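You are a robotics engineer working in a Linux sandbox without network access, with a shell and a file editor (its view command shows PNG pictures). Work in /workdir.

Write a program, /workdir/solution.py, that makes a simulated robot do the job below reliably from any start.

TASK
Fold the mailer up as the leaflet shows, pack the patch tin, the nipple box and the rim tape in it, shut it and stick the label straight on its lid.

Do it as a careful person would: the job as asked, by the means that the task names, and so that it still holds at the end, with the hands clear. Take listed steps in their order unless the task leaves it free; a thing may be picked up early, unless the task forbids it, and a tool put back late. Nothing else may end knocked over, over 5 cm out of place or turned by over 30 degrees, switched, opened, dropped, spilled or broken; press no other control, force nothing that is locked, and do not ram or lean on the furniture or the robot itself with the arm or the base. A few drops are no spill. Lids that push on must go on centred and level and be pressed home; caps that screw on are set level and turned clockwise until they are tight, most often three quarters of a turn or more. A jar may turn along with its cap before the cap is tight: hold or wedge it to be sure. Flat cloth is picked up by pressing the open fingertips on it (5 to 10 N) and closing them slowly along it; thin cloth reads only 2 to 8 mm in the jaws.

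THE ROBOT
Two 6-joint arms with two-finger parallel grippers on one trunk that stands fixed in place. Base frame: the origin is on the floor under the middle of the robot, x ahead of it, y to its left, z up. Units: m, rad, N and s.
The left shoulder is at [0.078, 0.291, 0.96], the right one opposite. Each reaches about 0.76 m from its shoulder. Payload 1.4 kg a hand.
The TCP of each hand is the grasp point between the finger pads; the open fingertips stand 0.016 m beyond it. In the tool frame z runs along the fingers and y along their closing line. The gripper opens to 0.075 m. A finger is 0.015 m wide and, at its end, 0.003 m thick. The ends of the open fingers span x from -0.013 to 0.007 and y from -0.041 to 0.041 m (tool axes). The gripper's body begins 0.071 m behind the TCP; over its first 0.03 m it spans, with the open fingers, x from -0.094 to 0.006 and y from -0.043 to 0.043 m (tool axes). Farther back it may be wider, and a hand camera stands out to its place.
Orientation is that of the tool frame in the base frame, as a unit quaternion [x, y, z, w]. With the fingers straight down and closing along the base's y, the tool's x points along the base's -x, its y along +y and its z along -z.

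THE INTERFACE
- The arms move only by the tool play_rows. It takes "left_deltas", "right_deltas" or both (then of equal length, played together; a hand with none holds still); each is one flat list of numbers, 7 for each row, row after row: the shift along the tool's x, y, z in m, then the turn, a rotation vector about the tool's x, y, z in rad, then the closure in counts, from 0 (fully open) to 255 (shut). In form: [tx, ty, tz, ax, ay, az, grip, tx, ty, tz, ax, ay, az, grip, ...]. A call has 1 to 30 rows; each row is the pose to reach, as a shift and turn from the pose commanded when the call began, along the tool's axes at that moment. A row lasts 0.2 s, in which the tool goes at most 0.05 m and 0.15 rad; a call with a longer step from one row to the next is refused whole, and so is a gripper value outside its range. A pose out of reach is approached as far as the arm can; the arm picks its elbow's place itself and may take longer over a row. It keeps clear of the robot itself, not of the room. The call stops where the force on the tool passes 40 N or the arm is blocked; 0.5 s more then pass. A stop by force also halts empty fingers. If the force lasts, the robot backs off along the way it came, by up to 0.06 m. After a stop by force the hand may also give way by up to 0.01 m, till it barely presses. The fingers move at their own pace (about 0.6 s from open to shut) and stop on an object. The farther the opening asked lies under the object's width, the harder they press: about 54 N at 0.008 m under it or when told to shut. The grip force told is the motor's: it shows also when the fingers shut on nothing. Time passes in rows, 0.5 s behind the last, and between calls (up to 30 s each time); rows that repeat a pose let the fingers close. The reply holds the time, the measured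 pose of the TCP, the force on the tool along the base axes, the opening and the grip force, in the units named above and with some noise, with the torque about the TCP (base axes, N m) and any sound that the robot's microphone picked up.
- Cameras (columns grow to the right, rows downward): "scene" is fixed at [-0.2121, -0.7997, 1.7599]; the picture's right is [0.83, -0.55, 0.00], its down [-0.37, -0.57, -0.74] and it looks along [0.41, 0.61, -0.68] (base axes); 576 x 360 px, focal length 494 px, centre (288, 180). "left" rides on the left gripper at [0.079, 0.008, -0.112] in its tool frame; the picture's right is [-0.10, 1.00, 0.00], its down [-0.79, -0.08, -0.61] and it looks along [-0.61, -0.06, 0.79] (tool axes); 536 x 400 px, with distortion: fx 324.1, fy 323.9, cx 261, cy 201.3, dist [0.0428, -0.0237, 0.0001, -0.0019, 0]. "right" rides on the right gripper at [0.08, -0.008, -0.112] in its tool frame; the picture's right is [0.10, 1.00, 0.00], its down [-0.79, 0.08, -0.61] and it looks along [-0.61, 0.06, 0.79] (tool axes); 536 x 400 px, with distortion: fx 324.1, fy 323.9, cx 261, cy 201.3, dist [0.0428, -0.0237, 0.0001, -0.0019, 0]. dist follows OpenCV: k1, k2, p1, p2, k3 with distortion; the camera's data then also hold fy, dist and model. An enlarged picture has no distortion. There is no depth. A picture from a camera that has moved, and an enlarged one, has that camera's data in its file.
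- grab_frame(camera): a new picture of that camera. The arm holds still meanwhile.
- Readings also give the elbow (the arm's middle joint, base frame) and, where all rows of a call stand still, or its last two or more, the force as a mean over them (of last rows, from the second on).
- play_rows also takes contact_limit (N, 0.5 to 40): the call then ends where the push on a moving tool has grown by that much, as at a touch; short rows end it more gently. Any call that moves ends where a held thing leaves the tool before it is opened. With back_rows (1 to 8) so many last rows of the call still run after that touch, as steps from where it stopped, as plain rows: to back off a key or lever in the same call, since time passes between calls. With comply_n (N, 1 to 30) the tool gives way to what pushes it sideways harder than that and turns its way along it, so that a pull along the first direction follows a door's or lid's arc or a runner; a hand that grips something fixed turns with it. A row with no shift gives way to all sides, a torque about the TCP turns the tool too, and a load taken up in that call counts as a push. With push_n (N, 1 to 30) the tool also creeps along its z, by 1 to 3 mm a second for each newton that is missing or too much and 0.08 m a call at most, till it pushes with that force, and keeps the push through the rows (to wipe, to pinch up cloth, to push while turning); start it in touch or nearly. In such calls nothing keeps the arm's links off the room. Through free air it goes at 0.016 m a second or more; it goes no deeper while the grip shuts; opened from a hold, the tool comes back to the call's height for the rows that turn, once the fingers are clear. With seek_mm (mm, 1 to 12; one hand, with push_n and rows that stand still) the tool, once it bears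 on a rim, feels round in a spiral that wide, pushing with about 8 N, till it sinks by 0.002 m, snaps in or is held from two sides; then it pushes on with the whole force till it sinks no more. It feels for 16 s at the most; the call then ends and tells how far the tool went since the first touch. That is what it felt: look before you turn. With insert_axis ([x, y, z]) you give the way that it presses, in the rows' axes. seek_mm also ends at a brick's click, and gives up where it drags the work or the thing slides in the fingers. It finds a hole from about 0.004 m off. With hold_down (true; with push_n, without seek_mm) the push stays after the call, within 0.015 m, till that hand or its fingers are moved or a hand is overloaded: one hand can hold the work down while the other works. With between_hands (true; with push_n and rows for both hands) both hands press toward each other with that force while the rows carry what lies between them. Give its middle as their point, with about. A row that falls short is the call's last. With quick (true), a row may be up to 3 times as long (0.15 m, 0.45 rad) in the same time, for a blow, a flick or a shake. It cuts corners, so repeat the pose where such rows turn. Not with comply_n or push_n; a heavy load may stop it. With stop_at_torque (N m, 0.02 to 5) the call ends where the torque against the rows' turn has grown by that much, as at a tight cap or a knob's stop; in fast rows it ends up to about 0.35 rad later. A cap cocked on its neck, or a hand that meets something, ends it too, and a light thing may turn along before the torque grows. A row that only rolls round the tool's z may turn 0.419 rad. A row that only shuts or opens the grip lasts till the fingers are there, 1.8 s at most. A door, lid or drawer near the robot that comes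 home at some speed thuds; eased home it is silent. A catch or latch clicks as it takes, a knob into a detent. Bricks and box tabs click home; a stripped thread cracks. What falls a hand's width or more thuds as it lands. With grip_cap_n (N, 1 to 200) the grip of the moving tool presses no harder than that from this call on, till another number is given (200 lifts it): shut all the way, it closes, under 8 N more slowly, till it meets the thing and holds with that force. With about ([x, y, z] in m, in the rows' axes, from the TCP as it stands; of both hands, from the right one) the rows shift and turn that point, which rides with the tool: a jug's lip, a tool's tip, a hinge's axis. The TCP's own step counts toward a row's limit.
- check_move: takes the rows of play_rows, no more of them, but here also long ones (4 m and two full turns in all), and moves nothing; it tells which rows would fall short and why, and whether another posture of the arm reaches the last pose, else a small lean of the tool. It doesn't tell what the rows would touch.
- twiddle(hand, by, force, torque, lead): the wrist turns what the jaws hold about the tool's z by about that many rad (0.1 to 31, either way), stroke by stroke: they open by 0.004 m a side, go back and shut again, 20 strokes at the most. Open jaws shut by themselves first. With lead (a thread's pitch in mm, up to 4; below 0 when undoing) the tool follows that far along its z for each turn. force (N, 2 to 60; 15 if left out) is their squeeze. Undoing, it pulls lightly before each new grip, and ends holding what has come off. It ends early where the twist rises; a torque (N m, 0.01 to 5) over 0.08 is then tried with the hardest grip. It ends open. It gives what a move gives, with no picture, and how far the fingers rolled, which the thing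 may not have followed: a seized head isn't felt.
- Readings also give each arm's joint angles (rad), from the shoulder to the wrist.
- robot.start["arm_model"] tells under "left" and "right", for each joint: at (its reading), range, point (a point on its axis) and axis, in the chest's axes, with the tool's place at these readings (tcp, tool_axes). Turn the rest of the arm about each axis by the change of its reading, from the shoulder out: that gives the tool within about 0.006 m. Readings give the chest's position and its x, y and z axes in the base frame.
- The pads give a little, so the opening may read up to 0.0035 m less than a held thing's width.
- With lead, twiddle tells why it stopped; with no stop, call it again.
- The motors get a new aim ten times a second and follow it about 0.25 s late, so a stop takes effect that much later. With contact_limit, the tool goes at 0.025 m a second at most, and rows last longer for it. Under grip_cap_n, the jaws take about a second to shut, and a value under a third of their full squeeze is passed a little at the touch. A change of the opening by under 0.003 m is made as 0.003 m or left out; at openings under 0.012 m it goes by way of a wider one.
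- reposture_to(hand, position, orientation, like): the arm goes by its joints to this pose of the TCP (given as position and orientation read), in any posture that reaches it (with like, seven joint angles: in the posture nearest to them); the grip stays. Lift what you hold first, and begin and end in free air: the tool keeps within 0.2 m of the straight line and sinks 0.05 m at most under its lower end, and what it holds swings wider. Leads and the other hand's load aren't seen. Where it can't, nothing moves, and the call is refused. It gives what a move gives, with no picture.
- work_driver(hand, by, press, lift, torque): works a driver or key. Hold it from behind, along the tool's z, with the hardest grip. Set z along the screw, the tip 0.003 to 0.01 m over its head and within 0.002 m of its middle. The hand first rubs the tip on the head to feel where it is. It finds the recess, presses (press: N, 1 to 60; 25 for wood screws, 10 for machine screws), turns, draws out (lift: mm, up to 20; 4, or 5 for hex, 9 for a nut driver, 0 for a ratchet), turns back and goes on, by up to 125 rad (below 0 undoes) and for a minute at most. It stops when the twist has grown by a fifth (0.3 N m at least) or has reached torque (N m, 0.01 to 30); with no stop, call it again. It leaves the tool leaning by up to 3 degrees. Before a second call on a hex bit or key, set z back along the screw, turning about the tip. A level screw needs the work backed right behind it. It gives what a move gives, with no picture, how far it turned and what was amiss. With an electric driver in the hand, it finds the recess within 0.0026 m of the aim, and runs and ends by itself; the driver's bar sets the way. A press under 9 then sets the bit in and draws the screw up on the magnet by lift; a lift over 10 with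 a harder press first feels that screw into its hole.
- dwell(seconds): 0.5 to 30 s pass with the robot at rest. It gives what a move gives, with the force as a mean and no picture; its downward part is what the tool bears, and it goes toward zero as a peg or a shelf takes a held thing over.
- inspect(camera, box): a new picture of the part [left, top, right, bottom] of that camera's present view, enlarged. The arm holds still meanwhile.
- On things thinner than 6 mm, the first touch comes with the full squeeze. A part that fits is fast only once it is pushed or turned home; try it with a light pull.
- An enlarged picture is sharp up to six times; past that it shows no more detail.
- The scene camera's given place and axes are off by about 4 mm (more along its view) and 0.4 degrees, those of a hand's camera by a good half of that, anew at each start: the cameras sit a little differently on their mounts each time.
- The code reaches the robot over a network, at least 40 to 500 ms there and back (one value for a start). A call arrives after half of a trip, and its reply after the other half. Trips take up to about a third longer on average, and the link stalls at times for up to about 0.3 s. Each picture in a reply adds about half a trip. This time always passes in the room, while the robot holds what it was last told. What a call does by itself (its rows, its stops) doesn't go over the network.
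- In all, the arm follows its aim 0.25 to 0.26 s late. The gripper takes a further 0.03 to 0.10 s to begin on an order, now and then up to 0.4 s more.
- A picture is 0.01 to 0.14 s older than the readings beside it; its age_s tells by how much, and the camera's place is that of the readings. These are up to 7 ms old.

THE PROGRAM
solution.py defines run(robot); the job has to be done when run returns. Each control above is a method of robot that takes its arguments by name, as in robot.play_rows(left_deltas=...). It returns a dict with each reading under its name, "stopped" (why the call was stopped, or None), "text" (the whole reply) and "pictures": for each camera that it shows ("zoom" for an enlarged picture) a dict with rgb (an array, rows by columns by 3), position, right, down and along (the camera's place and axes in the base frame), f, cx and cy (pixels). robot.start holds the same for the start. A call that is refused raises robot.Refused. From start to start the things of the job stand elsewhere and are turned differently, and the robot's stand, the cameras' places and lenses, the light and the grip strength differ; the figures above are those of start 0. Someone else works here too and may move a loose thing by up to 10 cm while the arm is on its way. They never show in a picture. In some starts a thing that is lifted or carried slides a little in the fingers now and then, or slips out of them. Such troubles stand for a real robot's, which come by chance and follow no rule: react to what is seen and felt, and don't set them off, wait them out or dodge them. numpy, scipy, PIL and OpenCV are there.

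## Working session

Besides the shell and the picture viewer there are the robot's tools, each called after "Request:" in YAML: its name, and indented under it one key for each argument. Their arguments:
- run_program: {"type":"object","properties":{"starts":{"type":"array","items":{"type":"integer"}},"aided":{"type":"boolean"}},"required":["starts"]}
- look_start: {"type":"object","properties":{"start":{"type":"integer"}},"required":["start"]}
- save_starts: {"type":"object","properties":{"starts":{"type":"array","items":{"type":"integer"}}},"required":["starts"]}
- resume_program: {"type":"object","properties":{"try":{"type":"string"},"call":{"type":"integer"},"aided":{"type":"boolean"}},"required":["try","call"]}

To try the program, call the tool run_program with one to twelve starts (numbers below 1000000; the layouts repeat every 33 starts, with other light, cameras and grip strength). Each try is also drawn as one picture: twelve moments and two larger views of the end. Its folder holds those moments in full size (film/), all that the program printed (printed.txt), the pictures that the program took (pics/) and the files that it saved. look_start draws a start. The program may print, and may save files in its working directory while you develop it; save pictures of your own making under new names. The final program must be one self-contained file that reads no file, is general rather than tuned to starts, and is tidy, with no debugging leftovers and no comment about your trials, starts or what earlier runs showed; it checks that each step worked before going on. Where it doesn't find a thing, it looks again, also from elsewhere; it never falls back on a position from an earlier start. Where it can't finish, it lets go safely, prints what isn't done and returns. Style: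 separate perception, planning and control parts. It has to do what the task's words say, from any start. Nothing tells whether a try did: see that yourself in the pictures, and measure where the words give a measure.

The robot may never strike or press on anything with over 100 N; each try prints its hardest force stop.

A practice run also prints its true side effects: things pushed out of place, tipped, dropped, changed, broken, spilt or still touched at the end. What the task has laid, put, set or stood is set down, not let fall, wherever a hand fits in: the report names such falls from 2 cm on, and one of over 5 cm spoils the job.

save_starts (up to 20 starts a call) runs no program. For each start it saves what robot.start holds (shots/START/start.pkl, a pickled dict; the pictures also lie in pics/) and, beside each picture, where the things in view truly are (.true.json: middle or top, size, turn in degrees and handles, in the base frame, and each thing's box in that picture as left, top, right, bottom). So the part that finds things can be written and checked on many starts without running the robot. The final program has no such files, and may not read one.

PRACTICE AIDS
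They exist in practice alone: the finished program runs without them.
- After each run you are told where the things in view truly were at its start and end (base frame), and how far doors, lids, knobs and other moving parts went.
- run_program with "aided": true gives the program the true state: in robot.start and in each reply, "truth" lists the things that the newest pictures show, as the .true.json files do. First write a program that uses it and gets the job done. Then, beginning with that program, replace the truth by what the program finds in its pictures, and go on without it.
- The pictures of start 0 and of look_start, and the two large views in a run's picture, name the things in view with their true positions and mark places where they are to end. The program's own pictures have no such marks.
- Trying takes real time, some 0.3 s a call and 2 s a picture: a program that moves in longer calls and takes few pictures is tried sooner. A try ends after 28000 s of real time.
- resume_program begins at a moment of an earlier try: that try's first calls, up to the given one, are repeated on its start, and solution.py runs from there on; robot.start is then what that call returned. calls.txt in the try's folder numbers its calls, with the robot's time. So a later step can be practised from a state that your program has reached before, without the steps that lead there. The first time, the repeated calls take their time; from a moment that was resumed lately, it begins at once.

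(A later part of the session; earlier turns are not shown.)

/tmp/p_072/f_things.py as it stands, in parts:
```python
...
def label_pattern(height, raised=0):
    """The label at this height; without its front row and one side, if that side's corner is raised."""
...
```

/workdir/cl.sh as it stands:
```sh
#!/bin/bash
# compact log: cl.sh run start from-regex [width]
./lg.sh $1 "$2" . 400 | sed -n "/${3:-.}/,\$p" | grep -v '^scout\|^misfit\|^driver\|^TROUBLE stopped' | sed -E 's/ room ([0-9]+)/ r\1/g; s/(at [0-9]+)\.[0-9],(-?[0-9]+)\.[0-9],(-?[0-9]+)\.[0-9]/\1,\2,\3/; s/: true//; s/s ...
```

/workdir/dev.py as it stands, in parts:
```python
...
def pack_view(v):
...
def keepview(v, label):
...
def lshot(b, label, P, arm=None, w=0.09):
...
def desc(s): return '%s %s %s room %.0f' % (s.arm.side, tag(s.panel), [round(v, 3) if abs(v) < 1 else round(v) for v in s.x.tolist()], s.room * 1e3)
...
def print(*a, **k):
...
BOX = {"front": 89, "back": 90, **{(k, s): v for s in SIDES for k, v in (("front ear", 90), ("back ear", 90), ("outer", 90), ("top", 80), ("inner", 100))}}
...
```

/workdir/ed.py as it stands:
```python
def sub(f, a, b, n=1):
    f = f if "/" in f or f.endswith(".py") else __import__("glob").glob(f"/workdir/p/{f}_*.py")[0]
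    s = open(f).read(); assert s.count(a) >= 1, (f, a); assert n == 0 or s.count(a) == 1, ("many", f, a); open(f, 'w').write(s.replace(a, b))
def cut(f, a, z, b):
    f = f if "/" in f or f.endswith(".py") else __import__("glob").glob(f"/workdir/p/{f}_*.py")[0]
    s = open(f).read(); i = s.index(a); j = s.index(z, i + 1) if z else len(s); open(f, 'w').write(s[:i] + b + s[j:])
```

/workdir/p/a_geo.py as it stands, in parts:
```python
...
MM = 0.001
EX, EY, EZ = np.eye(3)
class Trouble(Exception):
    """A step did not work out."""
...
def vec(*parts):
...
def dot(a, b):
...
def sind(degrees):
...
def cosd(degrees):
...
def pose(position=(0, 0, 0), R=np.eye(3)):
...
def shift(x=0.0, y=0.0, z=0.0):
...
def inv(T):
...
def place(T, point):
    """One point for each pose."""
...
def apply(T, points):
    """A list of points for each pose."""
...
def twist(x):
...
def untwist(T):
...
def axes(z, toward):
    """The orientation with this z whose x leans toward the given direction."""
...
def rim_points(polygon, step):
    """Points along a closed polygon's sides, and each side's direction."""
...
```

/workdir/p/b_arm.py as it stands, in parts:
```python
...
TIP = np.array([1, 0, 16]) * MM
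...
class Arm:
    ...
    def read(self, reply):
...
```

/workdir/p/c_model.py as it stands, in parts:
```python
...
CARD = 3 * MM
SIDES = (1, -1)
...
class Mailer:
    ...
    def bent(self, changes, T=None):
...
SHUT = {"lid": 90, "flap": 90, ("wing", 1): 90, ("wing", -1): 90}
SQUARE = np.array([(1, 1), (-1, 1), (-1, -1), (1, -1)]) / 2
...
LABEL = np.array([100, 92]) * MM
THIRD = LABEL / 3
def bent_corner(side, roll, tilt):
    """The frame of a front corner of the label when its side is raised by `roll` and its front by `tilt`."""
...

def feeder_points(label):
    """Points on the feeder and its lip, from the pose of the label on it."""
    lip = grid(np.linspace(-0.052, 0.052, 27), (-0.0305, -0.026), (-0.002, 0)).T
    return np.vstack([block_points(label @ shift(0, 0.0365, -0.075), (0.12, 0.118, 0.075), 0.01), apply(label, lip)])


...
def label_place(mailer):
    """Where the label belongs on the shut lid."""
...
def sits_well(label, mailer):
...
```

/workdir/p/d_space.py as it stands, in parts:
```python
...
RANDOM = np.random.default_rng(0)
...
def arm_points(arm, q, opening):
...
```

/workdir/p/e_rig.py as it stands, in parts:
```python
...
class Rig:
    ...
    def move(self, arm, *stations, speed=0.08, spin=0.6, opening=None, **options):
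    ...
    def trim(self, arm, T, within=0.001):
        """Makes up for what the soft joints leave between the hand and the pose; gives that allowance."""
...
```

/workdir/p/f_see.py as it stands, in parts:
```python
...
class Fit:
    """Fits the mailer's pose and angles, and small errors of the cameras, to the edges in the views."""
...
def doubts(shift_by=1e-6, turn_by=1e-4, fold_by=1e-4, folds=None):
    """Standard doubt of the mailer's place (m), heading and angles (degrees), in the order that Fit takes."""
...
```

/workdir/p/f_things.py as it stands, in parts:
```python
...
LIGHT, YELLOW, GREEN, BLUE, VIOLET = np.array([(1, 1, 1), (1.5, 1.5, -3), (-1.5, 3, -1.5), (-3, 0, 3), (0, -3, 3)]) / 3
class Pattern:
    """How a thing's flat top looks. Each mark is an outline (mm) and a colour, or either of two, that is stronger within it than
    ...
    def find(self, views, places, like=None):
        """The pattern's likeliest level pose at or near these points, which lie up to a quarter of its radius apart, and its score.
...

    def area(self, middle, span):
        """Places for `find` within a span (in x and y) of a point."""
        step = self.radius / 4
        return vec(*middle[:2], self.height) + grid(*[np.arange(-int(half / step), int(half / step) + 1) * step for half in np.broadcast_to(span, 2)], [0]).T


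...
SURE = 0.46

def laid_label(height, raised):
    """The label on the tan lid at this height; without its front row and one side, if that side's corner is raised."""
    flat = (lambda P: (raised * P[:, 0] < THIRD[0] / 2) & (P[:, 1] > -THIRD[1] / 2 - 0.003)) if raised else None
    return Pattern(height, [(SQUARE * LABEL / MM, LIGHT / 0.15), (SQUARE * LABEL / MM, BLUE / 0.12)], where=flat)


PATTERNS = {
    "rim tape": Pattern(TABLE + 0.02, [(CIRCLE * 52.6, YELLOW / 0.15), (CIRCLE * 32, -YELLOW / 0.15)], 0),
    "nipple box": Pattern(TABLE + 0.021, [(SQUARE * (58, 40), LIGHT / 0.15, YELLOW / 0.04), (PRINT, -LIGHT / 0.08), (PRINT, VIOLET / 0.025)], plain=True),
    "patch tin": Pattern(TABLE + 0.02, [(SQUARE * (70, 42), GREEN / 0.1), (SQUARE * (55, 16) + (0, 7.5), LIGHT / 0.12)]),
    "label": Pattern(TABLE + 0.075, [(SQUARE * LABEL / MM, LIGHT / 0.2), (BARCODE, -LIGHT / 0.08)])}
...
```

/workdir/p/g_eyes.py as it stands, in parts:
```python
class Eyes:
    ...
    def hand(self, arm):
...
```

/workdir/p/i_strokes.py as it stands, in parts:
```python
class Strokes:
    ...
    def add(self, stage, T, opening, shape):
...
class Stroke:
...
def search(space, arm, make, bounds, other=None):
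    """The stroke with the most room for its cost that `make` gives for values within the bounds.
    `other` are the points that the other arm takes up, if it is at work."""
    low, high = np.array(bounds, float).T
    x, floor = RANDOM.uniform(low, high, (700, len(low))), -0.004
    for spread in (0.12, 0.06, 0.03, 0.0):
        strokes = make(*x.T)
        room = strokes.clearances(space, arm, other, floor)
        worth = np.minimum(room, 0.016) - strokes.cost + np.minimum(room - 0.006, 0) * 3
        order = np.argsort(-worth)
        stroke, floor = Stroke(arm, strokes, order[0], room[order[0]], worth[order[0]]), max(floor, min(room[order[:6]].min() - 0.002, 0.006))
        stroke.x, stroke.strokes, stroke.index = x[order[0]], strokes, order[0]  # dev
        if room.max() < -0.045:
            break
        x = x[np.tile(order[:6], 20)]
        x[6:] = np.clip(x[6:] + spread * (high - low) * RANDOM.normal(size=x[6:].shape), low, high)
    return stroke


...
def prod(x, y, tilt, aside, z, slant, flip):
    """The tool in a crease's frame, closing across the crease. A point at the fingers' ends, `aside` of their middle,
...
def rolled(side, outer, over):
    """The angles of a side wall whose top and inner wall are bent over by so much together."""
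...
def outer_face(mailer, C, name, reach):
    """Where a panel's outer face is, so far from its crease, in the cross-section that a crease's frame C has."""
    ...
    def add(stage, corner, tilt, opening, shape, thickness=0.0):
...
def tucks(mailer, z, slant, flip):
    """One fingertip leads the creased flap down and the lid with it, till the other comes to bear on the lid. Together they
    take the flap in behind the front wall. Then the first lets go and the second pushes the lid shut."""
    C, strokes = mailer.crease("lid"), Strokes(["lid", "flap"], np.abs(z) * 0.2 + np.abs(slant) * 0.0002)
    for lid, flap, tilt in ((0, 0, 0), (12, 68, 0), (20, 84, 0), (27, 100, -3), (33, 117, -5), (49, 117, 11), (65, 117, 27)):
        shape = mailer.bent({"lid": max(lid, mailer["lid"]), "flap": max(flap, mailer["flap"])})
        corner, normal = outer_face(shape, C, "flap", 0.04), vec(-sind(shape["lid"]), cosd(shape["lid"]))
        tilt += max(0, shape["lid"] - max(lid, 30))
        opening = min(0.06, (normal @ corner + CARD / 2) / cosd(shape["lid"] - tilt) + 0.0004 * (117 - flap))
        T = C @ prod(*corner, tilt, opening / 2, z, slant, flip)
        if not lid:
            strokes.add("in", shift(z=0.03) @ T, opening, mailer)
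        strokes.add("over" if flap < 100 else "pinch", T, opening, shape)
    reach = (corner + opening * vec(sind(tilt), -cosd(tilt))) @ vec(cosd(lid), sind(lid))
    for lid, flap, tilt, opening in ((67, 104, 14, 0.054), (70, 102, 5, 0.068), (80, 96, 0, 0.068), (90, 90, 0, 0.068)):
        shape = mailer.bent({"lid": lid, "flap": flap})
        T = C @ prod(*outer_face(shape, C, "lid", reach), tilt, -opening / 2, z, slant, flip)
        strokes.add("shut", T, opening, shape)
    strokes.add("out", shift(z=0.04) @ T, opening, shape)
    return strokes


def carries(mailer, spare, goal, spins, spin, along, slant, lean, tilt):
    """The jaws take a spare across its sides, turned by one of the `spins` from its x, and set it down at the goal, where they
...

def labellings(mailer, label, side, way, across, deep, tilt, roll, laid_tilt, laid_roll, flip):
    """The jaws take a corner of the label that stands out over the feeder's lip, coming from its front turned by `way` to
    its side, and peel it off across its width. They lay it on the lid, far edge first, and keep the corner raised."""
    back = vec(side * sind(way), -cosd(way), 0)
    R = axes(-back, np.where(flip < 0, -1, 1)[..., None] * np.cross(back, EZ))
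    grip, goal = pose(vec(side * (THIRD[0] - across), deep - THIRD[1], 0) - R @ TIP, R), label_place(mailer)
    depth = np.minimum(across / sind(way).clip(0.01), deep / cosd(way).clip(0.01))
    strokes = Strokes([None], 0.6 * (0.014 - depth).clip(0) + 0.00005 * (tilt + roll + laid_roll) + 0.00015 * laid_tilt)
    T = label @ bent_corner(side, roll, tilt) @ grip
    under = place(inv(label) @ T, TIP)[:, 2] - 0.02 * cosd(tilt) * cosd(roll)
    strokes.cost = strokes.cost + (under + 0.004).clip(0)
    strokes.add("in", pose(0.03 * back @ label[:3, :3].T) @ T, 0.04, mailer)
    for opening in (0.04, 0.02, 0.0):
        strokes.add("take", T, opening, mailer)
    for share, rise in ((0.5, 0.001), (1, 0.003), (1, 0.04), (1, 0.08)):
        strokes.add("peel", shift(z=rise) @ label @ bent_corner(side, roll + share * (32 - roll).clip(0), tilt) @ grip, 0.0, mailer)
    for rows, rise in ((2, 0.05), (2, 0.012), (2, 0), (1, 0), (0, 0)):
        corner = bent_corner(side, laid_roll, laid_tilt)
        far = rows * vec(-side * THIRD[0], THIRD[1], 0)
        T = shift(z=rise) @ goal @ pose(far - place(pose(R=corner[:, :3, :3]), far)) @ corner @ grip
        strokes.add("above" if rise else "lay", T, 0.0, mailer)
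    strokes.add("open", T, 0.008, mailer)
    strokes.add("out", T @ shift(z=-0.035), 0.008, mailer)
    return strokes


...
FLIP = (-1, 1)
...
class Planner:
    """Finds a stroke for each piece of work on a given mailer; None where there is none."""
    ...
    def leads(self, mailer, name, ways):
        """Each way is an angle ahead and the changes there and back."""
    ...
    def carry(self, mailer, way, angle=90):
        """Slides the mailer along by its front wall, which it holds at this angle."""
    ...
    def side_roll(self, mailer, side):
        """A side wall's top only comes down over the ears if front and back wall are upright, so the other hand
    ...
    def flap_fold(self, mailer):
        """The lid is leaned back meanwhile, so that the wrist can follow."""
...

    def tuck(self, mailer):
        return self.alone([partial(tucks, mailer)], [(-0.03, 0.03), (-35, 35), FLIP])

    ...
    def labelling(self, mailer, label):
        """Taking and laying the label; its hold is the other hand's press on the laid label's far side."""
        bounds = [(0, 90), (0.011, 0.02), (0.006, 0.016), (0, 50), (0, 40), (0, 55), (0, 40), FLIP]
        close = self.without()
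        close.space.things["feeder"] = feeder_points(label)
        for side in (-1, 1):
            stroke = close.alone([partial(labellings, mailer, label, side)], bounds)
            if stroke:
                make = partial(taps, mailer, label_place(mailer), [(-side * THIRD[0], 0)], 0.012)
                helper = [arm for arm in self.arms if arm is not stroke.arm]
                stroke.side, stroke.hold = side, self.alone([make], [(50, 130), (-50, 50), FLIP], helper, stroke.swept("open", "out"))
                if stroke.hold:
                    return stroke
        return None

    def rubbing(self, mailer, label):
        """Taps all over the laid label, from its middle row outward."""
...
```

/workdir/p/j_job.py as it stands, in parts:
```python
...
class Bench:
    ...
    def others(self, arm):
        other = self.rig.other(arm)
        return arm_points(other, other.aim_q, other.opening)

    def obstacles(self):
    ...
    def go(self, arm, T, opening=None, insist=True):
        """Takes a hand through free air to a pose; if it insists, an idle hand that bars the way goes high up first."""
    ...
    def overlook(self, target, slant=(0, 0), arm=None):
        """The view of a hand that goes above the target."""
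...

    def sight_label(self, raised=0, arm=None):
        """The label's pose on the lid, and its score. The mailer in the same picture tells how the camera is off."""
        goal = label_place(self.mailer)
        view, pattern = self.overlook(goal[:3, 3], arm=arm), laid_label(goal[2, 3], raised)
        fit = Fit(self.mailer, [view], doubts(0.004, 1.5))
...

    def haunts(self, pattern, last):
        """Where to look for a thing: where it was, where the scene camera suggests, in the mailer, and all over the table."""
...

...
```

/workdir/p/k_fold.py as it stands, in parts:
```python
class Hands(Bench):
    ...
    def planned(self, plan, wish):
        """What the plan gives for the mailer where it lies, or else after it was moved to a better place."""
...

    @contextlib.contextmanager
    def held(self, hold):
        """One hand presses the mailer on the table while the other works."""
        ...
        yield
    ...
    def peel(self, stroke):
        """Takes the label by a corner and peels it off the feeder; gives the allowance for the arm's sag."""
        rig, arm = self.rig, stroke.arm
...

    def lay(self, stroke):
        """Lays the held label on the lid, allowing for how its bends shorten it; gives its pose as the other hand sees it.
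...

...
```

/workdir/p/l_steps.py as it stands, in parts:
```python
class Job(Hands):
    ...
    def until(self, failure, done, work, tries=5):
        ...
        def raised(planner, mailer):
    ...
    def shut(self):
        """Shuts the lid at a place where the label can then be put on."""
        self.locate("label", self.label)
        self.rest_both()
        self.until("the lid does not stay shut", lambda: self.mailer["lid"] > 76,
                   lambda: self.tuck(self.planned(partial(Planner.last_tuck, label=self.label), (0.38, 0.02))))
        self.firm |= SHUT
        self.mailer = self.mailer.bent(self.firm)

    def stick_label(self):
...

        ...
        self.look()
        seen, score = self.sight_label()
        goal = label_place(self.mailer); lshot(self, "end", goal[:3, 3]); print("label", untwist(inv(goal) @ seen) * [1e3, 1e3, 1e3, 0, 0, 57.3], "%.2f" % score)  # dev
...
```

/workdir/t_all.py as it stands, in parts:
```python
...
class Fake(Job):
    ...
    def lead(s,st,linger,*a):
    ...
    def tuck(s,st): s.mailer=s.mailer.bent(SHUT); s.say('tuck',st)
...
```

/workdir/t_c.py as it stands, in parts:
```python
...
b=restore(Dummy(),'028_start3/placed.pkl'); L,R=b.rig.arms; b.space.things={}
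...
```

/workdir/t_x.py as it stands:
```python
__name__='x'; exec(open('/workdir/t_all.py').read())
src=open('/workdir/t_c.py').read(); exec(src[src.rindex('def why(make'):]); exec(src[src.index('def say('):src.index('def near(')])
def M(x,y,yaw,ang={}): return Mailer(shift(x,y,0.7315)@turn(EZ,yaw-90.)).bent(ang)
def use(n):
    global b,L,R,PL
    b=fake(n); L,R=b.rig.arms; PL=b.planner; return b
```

View /workdir/v/a.png

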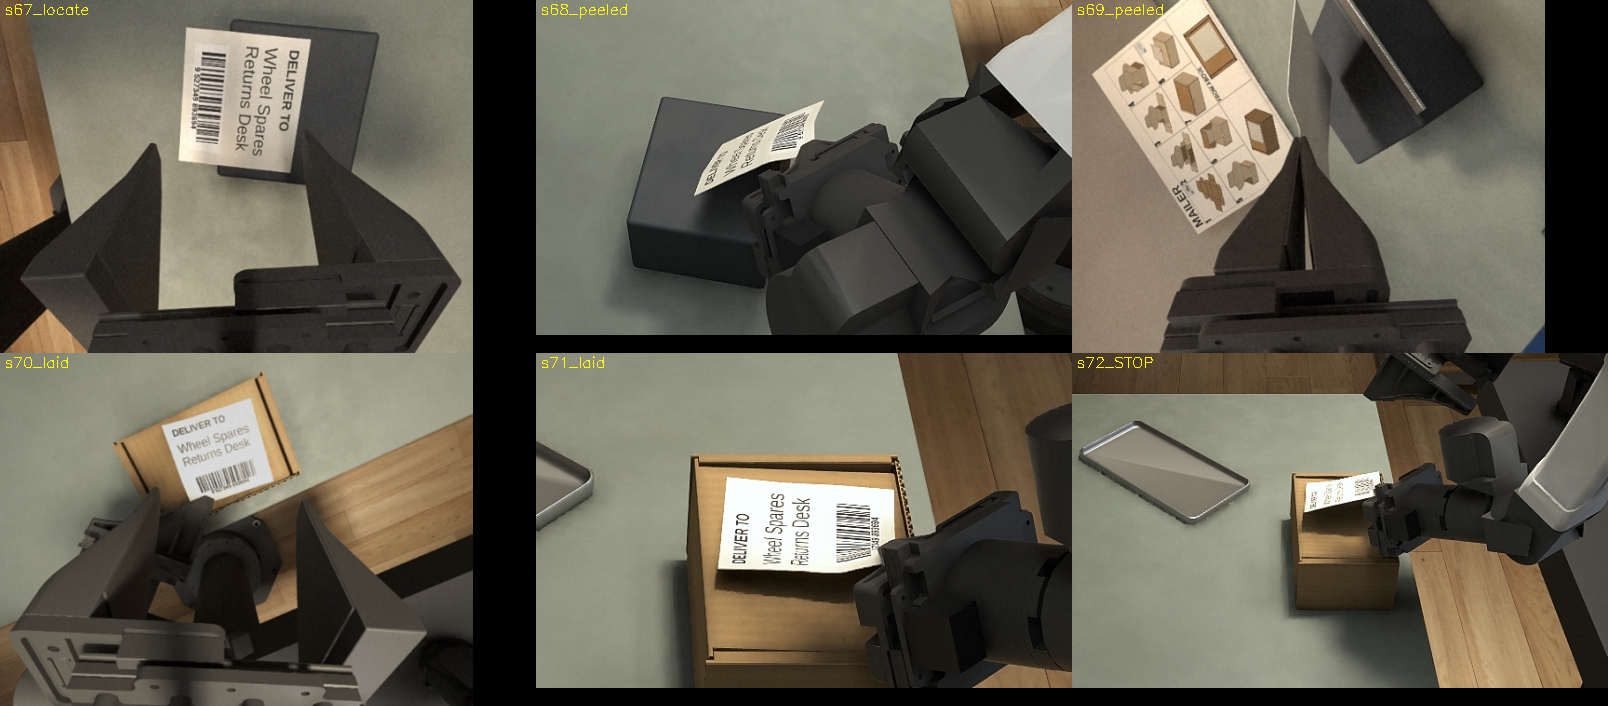

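```bash
cd /workdir && PYTHONPATH=/workdir python3 - <<'EOF'
from ed import *
f='p/f_things.py'
sub(f,'''    def area(self, middle, span):''','''    def stray(self, view, T, pivot, spread):
        """The likeliest shift and turn (a twist, of about this spread) about its own point `pivot` by which the pattern is off the pose T,
        and its score."""
        best = np.zeros((1, 6))
        for share in 0.6 ** np.arange(7):
            x = np.repeat(best, 6000 // len(best), 0) + share * RANDOM.normal(size=(6000, 6))
            scores = self.score([view], T @ pose(pivot) @ twist(x * spread) @ pose(-pivot), max(0.0015, 0.006 * share))
            best = x[np.argsort(0.002 * dot(x, x) - scores)[:20]]
        return best.mean(0) * spread, scores.max()

    def area(self, middle, span):''')
cut(f,'def laid_label','\n\n\nPATTERNS','''def label_pattern(height=0.0, raised=0):
    """The label on or over the tan lid; without its front row and one side, if that side's corner is bent up."""
    flat = (lambda P: (raised * P[:, 0] < THIRD[0] / 2) & (P[:, 1] > -THIRD[1] / 2 - 0.003)) if raised else None
    return Pattern(height, [(SQUARE * LABEL / MM, LIGHT / 0.15), (SQUARE * LABEL / MM, BLUE / 0.12)], where=flat)''')
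sub('c','''def feeder_points(label):''','''def label_grip(side, way, across, deep, flip):
    """The tool in the frame of a front corner of the label, coming from its front turned by `way` to its side."""
    back = vec(side * sind(way), -cosd(way), 0)
    R = axes(-back, np.where(flip < 0, -1, 1)[..., None] * np.cross(back, EZ))
    return pose(vec(side * (THIRD[0] - across), deep - THIRD[1], 0) - R @ TIP, R)


def feeder_points(label):''')
cut('i','def labellings(','    depth = np.minimum(across','''def labellings(mailer, label, side, way, across, deep, flip, tilt, roll, laid_tilt, laid_roll):
    """The jaws take a corner of the label that stands out over the feeder's lip and peel it off across its width.
    They lay it on the lid, far edge first, and keep the corner raised."""
    grip, goal = label_grip(side, way, across, deep, flip), label_place(mailer)
''')
sub('i','pose(0.03 * back @ label[:3, :3].T) @ T','pose(-0.03 * grip[:, :3, 2] @ label[:3, :3].T) @ T')
sub('i','''(0.006, 0.016), (0, 50), (0, 40), (0, 55), (0, 40), FLIP]''','''(0.006, 0.016), FLIP, (0, 50), (0, 40), (0, 55), (0, 40)]''')
sub('i','''                if stroke.hold:
                    return stroke
        return None
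''','''                if stroke.hold:
                    stroke.grip = bent_corner(side, 0, 0) @ label_grip(side, *stroke.values[:4])
                    return stroke
        return None
''')
sub('h','''        stroke.x, stroke.strokes, stroke.index = x[order[0]], strokes, order[0]  # dev
''','''        stroke.values = x[order[0]]
        stroke.x, stroke.strokes, stroke.index = x[order[0]], strokes, order[0]  # dev
''')
sub('j','''        other = self.rig.other(arm)
        return arm_points(other, other.aim_q, other.opening)
''','''        """Points on the other arm and on what it carries."""
        other = self.rig.other(arm)
        return np.vstack([arm_points(other, other.aim_q, other.opening)] + ([] if other.load is None else [apply(other.aim, other.load)]))
''')
cut('j','    def sight_label','    def haunts','''    def anchored(self, view):
        """The view with its camera placed by how the shut mailer shows in it."""
        fit = Fit(self.mailer, [view], doubts(0.004, 1.5))
        view.T = self.mailer.T @ inv(fit.mailer.T) @ view.T @ twist(fit.cameras[0])
        print("anchor", untwist(inv(self.mailer.T) @ fit.mailer.T)[[0, 1, 5]] * [1e3, 1e3, 57.3], fit.found.sum(), fit.expected.sum()); keepview(view, "laid")  # dev
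        return view

    def sight_label(self, view, raised=0):
        """The label's pose on the lid, and its score."""
        goal = label_place(self.mailer)
        pattern = label_pattern(goal[2, 3], raised)
        return pattern.find([self.anchored(view)], pattern.area(goal[:3, 3], 0.04), goal)

''')
cut('k','    def lay(self','    @contextlib.contextmanager\n    def pressed','''    def bring(self, stroke):
        """Takes the label above the lid, where the other hand sees how it has slid in the jaws.
        Gives the change of the hand's poses that makes up for that."""
        arm, pivot = stroke.arm, place(stroke.grip, TIP)
        self.holder, arm.load = arm, apply(inv(stroke.grip), vec(*rim_points(SQUARE * LABEL, 0.02)[0].T, 0))
        self.go(arm, stroke["above"][0])
        self.rig.trim(arm, stroke["above"][0])
        held = arm.at @ inv(stroke.grip)
        view = self.anchored(self.overlook(held[:3, 3], -0.4 * held[:2, 2], self.rig.other(arm)))
        slide, score = label_pattern().stray(view, held, pivot, np.array([0.006, 0.006, 0.0007, 0.12, 0.12, 0.08]))
        print("held", slide * [1e3, 1e3, 1e3, 57.3, 57.3, 57.3], "%.2f" % score); pickle.dump((pack_view(view), held, pivot, slide), open("held.pk", "wb"))  # dev
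        arm.load, arm.trail = None, []
        if score < 0.5 * SURE:
            raise Trouble("the label is not in the hand")
        return inv(stroke.grip) @ pose(pivot) @ inv(twist(slide * [1, 1, 0, 0, 0, 1] * (score > SURE))) @ pose(-pivot) @ stroke.grip

    def lay(self, stroke):
        """Lays the held label on the lid, allowing for how its bends shorten it; gives its pose as the other hand sees it.
        The glue may take at once, so only a label that lies badly is lifted and laid anew."""
        rig, arm, goal = self.rig, stroke.arm, label_place(self.mailer)
        way = goal @ shift(-0.004 * stroke.side, -0.002) @ inv(goal) @ np.concatenate([stroke["above"], stroke["lay"]]) @ self.bring(stroke)
        for tries_left in (2, 1, 0):
            for T in way:
                rig.move(arm, T, speed=0.025, spin=0.2)
                rig.trim(arm, T)
            seen, score = self.sight_label(self.eyes.hand(rig.other(arm)), stroke.side)
            lshot(self, "laid", goal[:3, 3], w=0.11); print("laid", untwist(inv(goal) @ seen) * [1e3, 1e3, 1e3, 0, 0, 57.3], "%.2f" % score)  # dev
            if not tries_left or score < SURE or sits_well(seen, self.mailer):
                return seen if score > SURE else goal
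            rig.move(arm, way[::-1], speed=0.025, spin=0.2)
            way = goal @ inv(seen) @ way

''')
sub('k','''"""Takes the label by a corner and peels it off the feeder; gives the allowance for the arm's sag."""''','''"""Takes the label by a corner and peels it off the feeder."""''')
sub('l','seen, score = self.sight_label()','seen, score = self.sight_label(self.overlook(label_place(self.mailer)[:3, 3]))')
# tuck
cut('i','    for lid, flap, tilt in ((0, 0, 0)','    reach = (corner','''    for lid, flap, tilt in ((-30, 0, 0), (12, 68, 0), (20, 84, 0), (27, 100, -3), (33, 118, -5), (49, 120, 11), (65, 119, 27)):
        shape = mailer.bent({"lid": max(lid, mailer["lid"]), "flap": max(flap, mailer["flap"])})
        corner, normal = outer_face(shape, C, "flap", 0.04), vec(-sind(shape["lid"]), cosd(shape["lid"]))
        tilt += max(0, shape["lid"] - max(lid, 30))
        opening = min(0.06, (normal @ corner + CARD / 2) / cosd(shape["lid"] - tilt) + 0.0006 * (110 - flap))
        T = C @ prod(*corner, tilt, opening / 2, z, slant, flip)
        if not flap:
            strokes.add("in", shift(z=0.045) @ T, opening, mailer)
        strokes.add("over" if flap < 100 else "pinch", T, opening, shape)
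''')
sub('l','''        self.until("the lid does not stay shut", lambda: self.mailer["lid"] > 76,
                   lambda: self.tuck(self.planned(partial(Planner.last_tuck, label=self.label), (0.38, 0.02))))
''','''        self.until("the lid does not stay shut", lambda: self.mailer["lid"] > 76, close)
''')
sub('l','''        """Shuts the lid at a place where the label can then be put on."""
''','''        """Shuts the lid at a place where the label can then be put on. A lid that has stayed half way is first opened again."""
        def close():
            if self.mailer["lid"] > 28:
                self.lead(self.planned(Planner.flap_fold, (0.385, -0.11)), 3)
            self.tuck(self.planned(partial(Planner.last_tuck, label=self.label), (0.38, 0.02)))

''')
EOF
cat t_all.py; grep -n 'laid_label\|sight_label' p/* dev.py t_all.py
```

```text
import os; os.environ['OMP_NUM_THREADS']=os.environ['OPENBLAS_NUM_THREADS']='1'
exec(open('/workdir/off.py').read())
import re as _re
items=lambda b: None
def driver_of(n):
    for f in sorted(glob.glob(f'/workdir/runs/*_start*/log.txt'))[::-1]:
        if int(f.split('_start')[1].split('/')[0])%33==n:
            m=_re.search(r'^driver \[\s*(\S+)\s+(\S+)',open(f).read(),_re.M)
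            if m: return vec(float(m[1])/1e3,float(m[2])/1e3,TABLE)
class Fake(Job):
    out=[]
    def say(s,what,st): s.out.append('%s%s:%.0f%s'%(what,st.arm.side[0].upper(),st.room*1e3,'/%.0f'%(st.hold.room*1e3) if st.hold else '')+(' [%.0fs]'%(time.process_time()-s.t0) if time.process_time()-s.t0>8 else '')); s.t0=time.process_time()
    def look(s,*a): pass
    def rest_both(s,*a,**k): pass
    def let_go(s): pass
    def attempt(s,work): work(); return ""
    def locate(s,name,last):
        if name!='label': s.spares[name].T=last; s.space.things[name]=s.spares[name].points()
    def moved(s,st): s.mailer=s.mailer.bent({},st.shapes[-1].T); s.say('>(%.0f,%.0f,%.0f)'%(*s.mailer.T[:2,3]*1e3,heading(s.mailer.T)+90),st)
    def shove(s,st): s.moved(st)
    def pinch(s,st,m): s.mailer=s.mailer.bent({st.panel:25 if st.panel=='front' else 21}); s.say('p',st)
    def sweep(s,st,*a): s.mailer=s.mailer.bent({st.panel:87 if st.panel=='front' else 84}); s.say(tag(st.panel),st)
    def lead(s,st,linger,*a):
        if not linger: return s.moved(st)
        s.mailer=st.shapes[-1]; s.mailer=s.mailer.bent({st.panel:min(29,s.mailer[st.panel])} if 'ear' in kind(st.panel) else {}); s.say(tag(st.panel),st)
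    def roll(s,st):
        side=st.panel[1]
        if 'home' in st.stages: s.rig.clicks=2; s.mailer=s.mailer.bent(finished(side))
        else: s.mailer=s.mailer.bent(rolled(side,44,30))
        s.say(('roll' if 'home' in st.stages else 'lift')+'(%s)'%tag(st.hold.panel),st)
    def crimp(s,st): s.mailer=s.mailer.bent({st.panel:87}); s.say('crimp',st)
    def tuck(s,st): s.mailer=s.mailer.bent(SHUT); s.say('tuck',st)
    def transfer(s,st,spare): s.say(spare.name.split()[1],st); return st['set'][0]@inv(st['pick'][0])@spare.T
    def stick_label(s):
        st=s.planner.labelling(s.mailer,s.label)
        if not st: raise Trouble('no label way')
        s.say('label',st); s.say('rub',s.planner.rubbing(s.mailer,label_place(s.mailer)))
def fake(n):
    b=restore(Dummy(),"093_start22/s31.pkl"); b.__class__=Fake; b.out=[]; b.t0=time.process_time(); tr=truth_of(n)
    b.rig.wait=lambda s: None
    b.space=Space(TABLE); b.planner=Planner(b.space,b.rig.arms); b.firm={}; b.mailer=true_mailer(tr); b.mailer=Mailer(b.mailer.T)
    b.space.front=b.mailer.points()[:,0].min(); b.spares={s.name:s for s in true_spares(tr)}
    for s in b.spares.values(): b.note(s.name,s.top)
    b.note('label',true_label(tr)); b.space.things['tray']=tray_points(b.row())
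    d=driver_of(n)
    if d is not None: b.space.things['driver']=driver_points(d)
    return b
NAMES=["raise_front", "raise_back", "turn_ears_in", "raise_sides", "roll_sides", "pack", "crease_lid", "shut", "stick_label"]
if __name__=='__main__':
    for n in map(int,sys.argv[1:]):
        b=fake(n); t0=time.process_time()
        try:
            for name in NAMES: getattr(b,name)()
        except Trouble as e: b.out.append('FAIL %s %s'%(name,e))
        print(n,'%.0fs'%(time.process_time()-t0),' '.join(b.out),flush=True)
p/j_job.py:163:    def sight_label(self, raised=0, arm=None):
p/j_job.py:166:        view, pattern = self.overlook(goal[:3, 3], arm=arm), laid_label(goal[2, 3], raised)
p/k_fold.py:318:            seen, score = self.sight_label(stroke.side, rig.other(arm))
p/l_steps.py:134:        seen, score = self.sight_label()Traceback (most recent call last):
  File "<stdin>", line 41, in <module>
  File "/workdir/ed.py", line 3, in sub
    s = open(f).read(); assert s.count(a) >= 1, (f, a); assert n == 0 or s.count(a) == 1, ("many", f, a); open(f, 'w').write(s.replace(a, b))
                               ^^^^^^^^^^^^^^^
AssertionError: ('/workdir/p/h_plan.py', '        stroke.x, stroke.strokes, stroke.index = x[order[0]], strokes, order[0]  # dev\n')
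```

```bash
cd /workdir && grep -n 'stroke.x' p/h_plan.py | cat -A | cut -c1-200
```

```text
(no output)
```

```bash
cd /workdir && grep -n 'stroke.x' p/*.py | cut -c1-150; tail -5 p/h_plan.py | cut -c1-100
```

```text
p/i_strokes.py:61:        stroke.x, stroke.strokes, stroke.index = x[order[0]], strokes, order[0]  # dev
    chosen = [int(norm(q - arm.aim_q).argmin())]
    while len(chosen) < count:
        chosen.append(int(apart[chosen].min(0).argmax()))
    tours = [[chosen[0], *order] for order in itertools.permutations(chosen[1:])]
    return T[min(tours, key=lambda tour: np.abs(np.diff(q[tour + chosen[:1]], axis=0)).max(1).sum())
```

```bash
cd /workdir && PYTHONPATH=/workdir python3 - <<'EOF'
from ed import *
sub('i','''        stroke.x, stroke.strokes, stroke.index = x[order[0]], strokes, order[0]  # dev
''','''        stroke.values = x[order[0]]
        stroke.x, stroke.strokes, stroke.index = x[order[0]], strokes, order[0]  # dev
''')
sub('j','''        other = self.rig.other(arm)
        return arm_points(other, other.aim_q, other.opening)
''','''        """Points on the other arm and on what it carries."""
        other = self.rig.other(arm)
        return np.vstack([arm_points(other, other.aim_q, other.opening)] + ([] if other.load is None else [apply(other.aim, other.load)]))
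''')
cut('j','    def sight_label','    def haunts','''    def anchored(self, view):
        """The view with its camera placed by how the shut mailer shows in it."""
        fit = Fit(self.mailer, [view], doubts(0.004, 1.5))
        view.T = self.mailer.T @ inv(fit.mailer.T) @ view.T @ twist(fit.cameras[0])
        print("anchor", untwist(inv(self.mailer.T) @ fit.mailer.T)[[0, 1, 5]] * [1e3, 1e3, 57.3], fit.found.sum(), fit.expected.sum()); keepview(view, "laid")  # dev
        return view

    def sight_label(self, view, raised=0):
        """The label's pose on the lid, and its score."""
        goal = label_place(self.mailer)
        pattern = label_pattern(goal[2, 3], raised)
        return pattern.find([self.anchored(view)], pattern.area(goal[:3, 3], 0.04), goal)

''')
cut('k','    def lay(self','    @contextlib.contextmanager\n    def pressed','''    def bring(self, stroke):
        """Takes the label above the lid, where the other hand sees how it has slid in the jaws.
        Gives the change of the hand's poses that makes up for that."""
        arm, pivot = stroke.arm, place(stroke.grip, TIP)
        self.holder, arm.load = arm, apply(inv(stroke.grip), vec(*rim_points(SQUARE * LABEL, 0.02)[0].T, 0))
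        self.go(arm, stroke["above"][0])
        self.rig.trim(arm, stroke["above"][0])
        held = arm.at @ inv(stroke.grip)
        view = self.anchored(self.overlook(held[:3, 3], -0.4 * held[:2, 2], self.rig.other(arm)))
        slide, score = label_pattern().stray(view, held, pivot, np.array([0.006, 0.006, 0.0007, 0.12, 0.12, 0.08]))
        print("held", slide * [1e3, 1e3, 1e3, 57.3, 57.3, 57.3], "%.2f" % score); pickle.dump((pack_view(view), held, pivot, slide), open("held.pk", "wb"))  # dev
        arm.load, arm.trail = None, []
        if score < 0.5 * SURE:
            raise Trouble("the label is not in the hand")
        return inv(stroke.grip) @ pose(pivot) @ inv(twist(slide * [1, 1, 0, 0, 0, 1] * (score > SURE))) @ pose(-pivot) @ stroke.grip

    def lay(self, stroke):
        """Lays the held label on the lid, allowing for how its bends shorten it; gives its pose as the other hand sees it.
        The glue may take at once, so only a label that lies badly is lifted and laid anew."""
        rig, arm, goal = self.rig, stroke.arm, label_place(self.mailer)
        way = goal @ shift(-0.004 * stroke.side, -0.002) @ inv(goal) @ np.concatenate([stroke["above"], stroke["lay"]]) @ self.bring(stroke)
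        for tries_left in (2, 1, 0):
            for T in way:
                rig.move(arm, T, speed=0.025, spin=0.2)
                rig.trim(arm, T)
            seen, score = self.sight_label(self.eyes.hand(rig.other(arm)), stroke.side)
            lshot(self, "laid", goal[:3, 3], w=0.11); print("laid", untwist(inv(goal) @ seen) * [1e3, 1e3, 1e3, 0, 0, 57.3], "%.2f" % score)  # dev
            if not tries_left or score < SURE or sits_well(seen, self.mailer):
                return seen if score > SURE else goal
            rig.move(arm, way[::-1], speed=0.025, spin=0.2)
            way = goal @ inv(seen) @ way

''')
sub('k','''"""Takes the label by a corner and peels it off the feeder; gives the allowance for the arm's sag."""''','''"""Takes the label by a corner and peels it off the feeder."""''')
sub('l','seen, score = self.sight_label()','seen, score = self.sight_label(self.overlook(label_place(self.mailer)[:3, 3]))')
# tuck
cut('i','    for lid, flap, tilt in ((0, 0, 0)','    reach = (corner','''    for lid, flap, tilt in ((-30, 0, 0), (12, 68, 0), (20, 84, 0), (27, 100, -3), (33, 118, -5), (49, 120, 11), (65, 119, 27)):
        shape = mailer.bent({"lid": max(lid, mailer["lid"]), "flap": max(flap, mailer["flap"])})
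        corner, normal = outer_face(shape, C, "flap", 0.04), vec(-sind(shape["lid"]), cosd(shape["lid"]))
        tilt += max(0, shape["lid"] - max(lid, 30))
        opening = min(0.06, (normal @ corner + CARD / 2) / cosd(shape["lid"] - tilt) + 0.0006 * (110 - flap))
        T = C @ prod(*corner, tilt, opening / 2, z, slant, flip)
        if not flap:
            strokes.add("in", shift(z=0.045) @ T, opening, mailer)
        strokes.add("over" if flap < 100 else "pinch", T, opening, shape)
''')
sub('l','''        self.until("the lid does not stay shut", lambda: self.mailer["lid"] > 76,
                   lambda: self.tuck(self.planned(partial(Planner.last_tuck, label=self.label), (0.38, 0.02))))
''','''        self.until("the lid does not stay shut", lambda: self.mailer["lid"] > 76, close)
''')
sub('l','''        """Shuts the lid at a place where the label can then be put on."""
''','''        """Shuts the lid at a place where the label can then be put on. A lid that has stayed half way is first opened again."""
        def close():
            if self.mailer["lid"] > 28:
                self.lead(self.planned(Planner.flap_fold, (0.385, -0.11)), 3)
            self.tuck(self.planned(partial(Planner.last_tuck, label=self.label), (0.38, 0.02)))

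''')
EOF
cat > t_w.py <<'EOF'
exec(open('t_x.py').read()); use(23)
for n in ('rim tape','nipple box','patch tin'): b.space.things.pop(n)
W={('wing',1):92,('wing',-1):92}
for lid,flap in ((-14,45),(0,55),(20,64),(35,64),(54,52)):
    m=M(0.4,-0.13,-3,{**BOX,**W,'lid':lid,'flap':flap})
    s=PL.tuck(m); f=PL.flap_fold(m)
    print(lid,flap,s and desc(s), s and np.round(np.array(s.openings)*1e3), '|', f and desc(f), f and desc(f.hold))
s=PL.labelling(M(0.4,-0.1,-3,{**BOX,**SHUT}),b.label); print(desc(s)); print(untwist(inv(label_place(s.shapes[0]))@s['above'][0]@inv(s.grip)), place(s.grip,TIP))
print(apply(inv(label_place(s.shapes[0]))@s['lay'][0]@inv(s.grip), vec(*(SQUARE*LABEL).T,0)))
m=M(0.38,0.02,0,{'front':82,'back':80,**{(k,s):v for s in SIDES for k,v in (('front ear',88),('back ear',88),('outer',44),('top',15),('inner',15))}})
print(desc(PL.carry(m,[m.T],97))); s=PL.side_roll(m,1); print(desc(s),desc(s.hold)); s=PL.side_roll(m.bent(rolled(1,52,100)),1); print(desc(s),desc(s.hold),s.stages)
EOF
python3 t_w.py
```

```text
-14 45 right lid [0.0, 22, -0.809] room 13 [60. 60. 60. 59. 54. 43. 41. 42. 54. 68. 68. 68. 68.] | None None
0 55 right lid [-0.0, 10, -0.346] room 14 [60. 60. 60. 59. 54. 43. 41. 42. 54. 68. 68. 68. 68.] | None None
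20 64 right lid [-0.003, 2, 0.177] room 13 [60. 60. 60. 59. 54. 43. 41. 42. 54. 68. 68. 68. 68.] | None None
35 64 right lid [0.0, -6, 0.825] room 14 [60. 60. 60. 60. 55. 43. 41. 42. 54. 68. 68. 68. 68.] | None None
54 52 right lid [-0.0, -6, 0.541] room 14 [60. 60. 60. 60. 55. 43. 41. 42. 54. 68. 68. 68. 68.] | None None
left None [54, 0.014, 0.007, -0.792, 14, 25, 13, 21] room 6
[ 0.007  0.001  0.078 -0.221  0.371  0.042] [-0.036 -0.039  0.   ]
[[ 0.05   0.046  0.   ]
 [-0.043  0.046  0.036]
 [-0.036 -0.044  0.055]
 [ 0.057 -0.044  0.019]]
left front [0.392, -10, 0.536] room 20
right iR [0.024, 22, 0.442] room 12 left beL [0.756, 30, -0.167] room 7
right iR [0.025, 21, 0.476] room 13 left beL [0.736, 30, -0.246] room 7 ('in', 'over', 'over', 'over', 'over', 'over', 'bend', 'bend', 'bend', 'bend', 'bend', 'high', 'home', 'clear', 'top', 'top', 'out')
```

```bash
cd /workdir && PYTHONPATH=/workdir python3 - <<'EOF'
from ed import *
sub('i','''    def tuck(self, mailer):''','''    def lid_lift(self, mailer):
        return self.leads(mailer, "flap", [(0, [{"lid": -12, "flap": 70}], [{"lid": 15, "flap": 62}])])

    def tuck(self, mailer):''')
sub('l','self.lead(self.planned(Planner.flap_fold, (0.385, -0.11)), 3)\n            self.tuck','self.lead(self.planned(Planner.lid_lift, (0.385, -0.11)), 3)\n            self.tuck')
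sub('l','self.mailer["lid"] > 28','self.mailer["lid"] > 30')
EOF
cat > t_w.py <<'EOF'
exec(open('t_x.py').read())
W={('wing',1):92,('wing',-1):92}
for n,x,y,a in ((23,0.431,-0.167,-6),(23,0.452,-0.168,-7),(29,0.4,-0.089,-7),(2,0.41,-0.148,0)):
  use(n)
  for k in ('rim tape','nipple box','patch tin'): b.space.things.pop(k)
  for lid,flap in ((35,64),(54,52)):
    m=M(x,y,a,{**BOX,**W,'lid':lid,'flap':flap}); f=PL.lid_lift(m); print(n,lid,f and desc(f))
EOF
python3 t_w.py; sed -n '/def seat_tabs/,/def crimp/p' p/k_fold.py | grep -c dev; ./cl.sh 095 28 '== roll_sides' 170 | head -40
```

```text
23 35 left flap [0.132, -97, -0.711] room 5
23 54 None
23 35 left flap [0.231, -82, 1] room 7
23 54 None
29 35 None
29 54 None
2 35 None
2 54 None
5
== roll_sides
roll right iR [0.022,23,0.944] r16 | left beL [0.763,33,-0.935] r8 
 [549] before front=82 feR=90 beR=90 oR=90 tR=76 iR=77 feL=79 beL=96 oL=46 tL=20 at 398,-29,-6 
 [553] row 2 (right hand): the held thing left the tool
 [555] row 2 (right hand): the held thing left the tool
 [558] closed o 90.1 t 67.6 b 180.0 r tip [ 84.9 -23.1 28. ] aim-at [ 4.7 -3.6 -1.1] F [-1.4 1.2 1.8] w 8.5 sq 54
 [560] slid o 90.1 t 67.4 b 179.9 r tip [ 85.6 -24.4 24.9] aim-at [ 1.4 -3.7 -8.8] F [ 1.1 -2.6 29.5] w 8.3 sq 54
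 [562] eased o 90.1 t 67.4 b 179.9 r tip [ 85.7 -24.4 24.8] aim-at [ 1.3 -3.7 -8.7] F [ 1.2 -3.1 28.6] w 8.3 sq 54
 [564] eased o 90.1 t 68.0 b 179.9 r tip [ 85.3 -23.2 23. ] aim-at [ 1.8 -4.9 -6.9] F [ 1.1 -3.2 20.2] w 9.0 sq 14
 [566] eased o 89.9 t 68.4 b 178.1 r tip [ 85. -26.5 16.8] aim-at [ 2.1 -1.6 -0.7] F [-0.7 -1.7 1.1] w 9.1 sq 15
 [568] eased o 89.4 t 67.5 b 169.9 r tip [ 84.7 -26.7 16.6] aim-at [ 2.3 -1.4 -0.5] F [-1.4 1.6 -0.1] w 30.2 sq 1
 [574] above o 49.9 t 44.9 b 111.9 r tip [ 81.8 -23. 90.5] aim-at [-1.1 0.3 -0.4] F [-0.1 0.8 0.8] w 0.0 sq 0
 [576] pressed o 62.7 t 42.7 b 115.9 r tip [ 69.4 -24.9 74.7] aim-at [ 21. -12.5 -10. ] F [-1.5 -3.9 17.6] w 0.0 sq 1
 [579] row 2 (right hand): the force on the tool changed by as much as was asked; the commanded pose now lies on the row's line,as far along as the tool got
 [585] let go front=84 feR=80 tR=45 iR=67 feL=79 beL=80 oL=43 tL=20 at 405,-49,-3 
[593] t=1034 s41: at 410,-39,-2 front=82 back=86 feR=87 beR=80 oR=48 tR=56 iR=58 feL=78 beL=85 oL=45 tL=15 iL=11 0.66 WRONG iR=67 tR=45 feR=80
roll right iR [0.016,19,0.19] r14 | left front [0.063,25,0.664] r5 
 [611] row 2 (right hand): the held thing left the tool
 [617] before front=91 back=86 feR=89 beR=89 oR=88 tR=54 iR=100 feL=86 beL=81 oL=41 tL=20 at 407,-38,-2 
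 [621] closed o 90.3 t 60.0 b 179.6 r tip [ 84.5 -16.8 27.2] aim-at [-0.2 -0.2 0.2] F [ 0.1 -0.2 1.1] w 8.3 sq 36
 [623] slid o 90.3 t 60.4 b 179.6 r tip [ 84.6 -17.7 25. ] aim-at [ 1.5 -3.9 -9.2] F [ 2.3 -6.5 26.2] w 8.3 sq 36
 [625] eased o 90.3 t 60.6 b 179.7 r tip [ 84.5 -17.7 24.9] aim-at [ 1.7 -3.9 -9.1] F [ 3.6 -5.2 26.2] w 8.3 sq 41
 [627] eased o 90.3 t 60.6 b 179.6 r tip [ 84.5 -17.6 24.9] aim-at [ 1.7 -4. -9.1] F [ 1.6 -4.4 26.1] w 8.3 sq 41
 [629] eased o 90.3 t 59.7 b 178.2 r tip [ 84.3 -19.9 16.6] aim-at [ 1.8 -1.7 -0.8] F [ 1.5 -0.7 0.8] w 10.6 sq 1
 [631] eased o 89.6 t 57.0 b 169.2 r tip [ 83.8 -20.3 16.5] aim-at [ 2.3 -1.3 -0.7] F [ 0.5 -1.9 1.3] w 29.8 sq 0
 [634] above o 53.5 t 31.7 b 105.7 r tip [ 81.7 -16.7 90.2] aim-at [-0.1 -0.1 -0.4] F [-0.4 0.6 -1. ] w 1.3 sq 0
 [636] pressed o 55.2 t 34.3 b 117.4 r tip [ 78.6 -17.9 75.4] aim-at [ 11. -13. -10.6] F [-0.3 -0.4 20.6] w 0.0 sq 42
 [639] row 2 (right hand): the force on the tool changed by as much as was asked; the commanded pose now lies on the row's line,as far along as the tool got
 [645] let go front=91 feR=87 beR=81 oR=50 tR=31 iR=71 feL=87 oL=41 tL=20 at 407,-38,-2 
[653] t=1108 s44: at 411,-38,-2 front=94 back=85 feR=88 beR=80 oR=50 tR=51 iR=54 feL=89 beL=83 oL=43 tL=15 iL=10 0.62 WRONG iR=71 tR=31
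roll right iR [0.011,25,0.043] r8 | left beL [0.771,33,-0.713] r13 
 [675] before front=90 feR=89 beR=89 oR=88 tR=50 iR=104 feL=86 beL=94 oL=41 tL=20 at 406,-35,-2 
 [679] closed o 90.4 t 59.0 b 179.6 r tip [ 84.3 -11.1 29.3] aim-at [ 0.4 -0.7 -0.8] F [-3.9 2.2 0.4] w 8.3 sq 46
 [681] slid o 90.3 t 59.7 b 179.6 r tip [ 85. -12.7 25.4] aim-at [ 1.4 -4.1 -9.6] F [ 1.1 -6.1 28. ] w 8.3 sq 45
 [683] eased o 90.3 t 59.9 b 179.7 r tip [ 85. -12.7 25.4] aim-at [ 1.4 -4.1 -9.6] F [ 1.5 -6.2 27. ] w 8.3 sq 45
 [685] eased o 90.3 t 61.2 b 179.7 r tip [ 84.5 -11.3 23.6] aim-at [ 1.8 -5.6 -7.8] F [ 0.9 -3.9 19.4] w 9.0 sq 14
 [687] eased o 90.3 t 59.2 b 177.9 r tip [ 83.6 -13.9 17.7] aim-at [ 2.7 -2.9 -2. ] F [ 1.6 -1.7 1.9] w 11.0 sq 0
 [689] eased o 89.7 t 56.4 b 169.0 r tip [ 83.6 -14.1 17.2] aim-at [ 2.7 -2.7 -1.5] F [ 1.4 -1.7 1.9] w 30.1 sq 0
 [692] above o 52.8 t 31.8 b 107.4 r tip [ 81.3 -11.3 91.1] aim-at [ 0.2 0.2 -0.8] F [-1.5 2.2 -0.5] w 0.0 sq 31
 [694] pressed o 50.5 t 34.6 b 119.0 r tip [ 82.8 -12. 75.6] aim-at [ 7.6 -16.1 -12.1] F [ 0.7 -2.6 24.4] w 0.0 sq 31
```

```bash
cd /workdir && f() { awk -v a=$2 -v b=$3 '$1>=a && $1<=b' runs/095_start$1/trace.txt | sed -E 's/ (o|t|i|fe|be|w)[LR]=[0-9]+//g; s/ (front|back)=(89|90|91)//g; s/, 0.731//' | tr '\n' ';'; }; f 23 1101 1130; echo; echo; f 23 1136 1159; echo; echo; f 27 918 928
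```

```text
1101 [0.423, -0.166] -96.0 0 flap=63 lid=35;1105 [0.423, -0.166] -96.0 0 flap=63 lid=35;1106 [0.423, -0.166] -96.0 0 flap=63 lid=35;1107 [0.423, -0.166] -96.0 0 flap=63 lid=36;1108 [0.423, -0.166] -96.0 0 flap=65 lid=37;1109 [0.423, -0.166] -96.0 0 flap=66 lid=37;1110 [0.424, -0.166] -96.0 0 flap=76 lid=38;1111 [0.426, -0.166] -96.0 0 flap=77 lid=39;1112 [0.428, -0.166] -96.0 0 flap=77 lid=40;1113 [0.439, -0.166] -97.0 0 flap=79 lid=43;1114 [0.449, -0.168] -98.0 0 flap=79 lid=47;1115 [0.449, -0.168] -98.0 0 flap=77 lid=50;1116 [0.449, -0.168] -98.0 0 flap=77 lid=61;1117 [0.449, -0.168] -98.0 0 flap=77 lid=61;1118 [0.449, -0.168] -98.0 0 flap=77 lid=72;1119 [0.45, -0.168] -98.0 0 flap=63 lid=70;1120 [0.449, -0.168] -98.0 0 flap=63 lid=71;1121 [0.448, -0.168] -98.0 0 flap=63 lid=72;1122 [0.445, -0.167] -97.0 0 flap=63 lid=74;1123 [0.445, -0.167] -97.0 0 flap=63 lid=82;1124 [0.445, -0.167] -97.0 0 flap=63 lid=82;1125 [0.445, -0.167] -97.0 0 flap=51 lid=86;1126 [0.445, -0.167] -97.0 0 flap=51 lid=86;1127 [0.445, -0.167] -97.0 0 flap=48 lid=87;1128 [0.445, -0.167] -97.0 0 flap=46 lid=87;1129 [0.445, -0.167] -97.0 0 flap=45 lid=87;

1136 [0.444, -0.167] -97.0 0 flap=50 lid=54;1140 [0.444, -0.167] -97.0 0 flap=50 lid=54;1141 [0.444, -0.167] -97.0 0 flap=64 lid=56;1142 [0.445, -0.167] -97.0 0 flap=64 lid=56;1143 [0.451, -0.168] -98.0 0 flap=68 lid=59;1144 [0.461, -0.17] -99.0 0 flap=69 lid=61;1145 [0.472, -0.172] -100.0 0 flap=70 lid=63;1146 [0.472, -0.172] -100.0 0 flap=70 lid=63;1147 [0.472, -0.172] -100.0 0 flap=69 lid=65;1148 [0.473, -0.172] -100.0 0 flap=69 lid=73;1149 [0.473, -0.172] -100.0 0 flap=63 lid=72;1150 [0.473, -0.172] -100.0 0 flap=63 lid=72;1151 [0.472, -0.172] -100.0 0 flap=63 lid=74;1152 [0.471, -0.171] -99.0 0 flap=62 lid=74;1153 [0.471, -0.171]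 -99.0 0 flap=62 lid=81;1154 [0.471, -0.171] -99.0 0 flap=58 lid=86;1155 [0.471, -0.171] -99.0 0 flap=52 lid=86;1156 [0.471, -0.171] -99.0 0 flap=48 lid=87;1157 [0.471, -0.171] -99.0 0 flap=46 lid=87;1158 [0.471, -0.171] -99.0 0 flap=45 lid=87;

918 [0.413, -0.126] -93.0 0 flap=56;919 [0.413, -0.126] -93.0 0 flap=56;923 [0.413, -0.126] -93.0 0 flap=56;924 [0.413, -0.126] -93.0 0 flap=71 lid=10;925 [0.413, -0.126] -93.0 0 flap=72 lid=10;926 [0.413, -0.126] -93.0 0 flap=85 lid=18;927 [0.413, -0.126] -93.0 0 flap=94 lid=27;928 [0.413, -0.126] -93.0 0 flap=98 lid=27;
```

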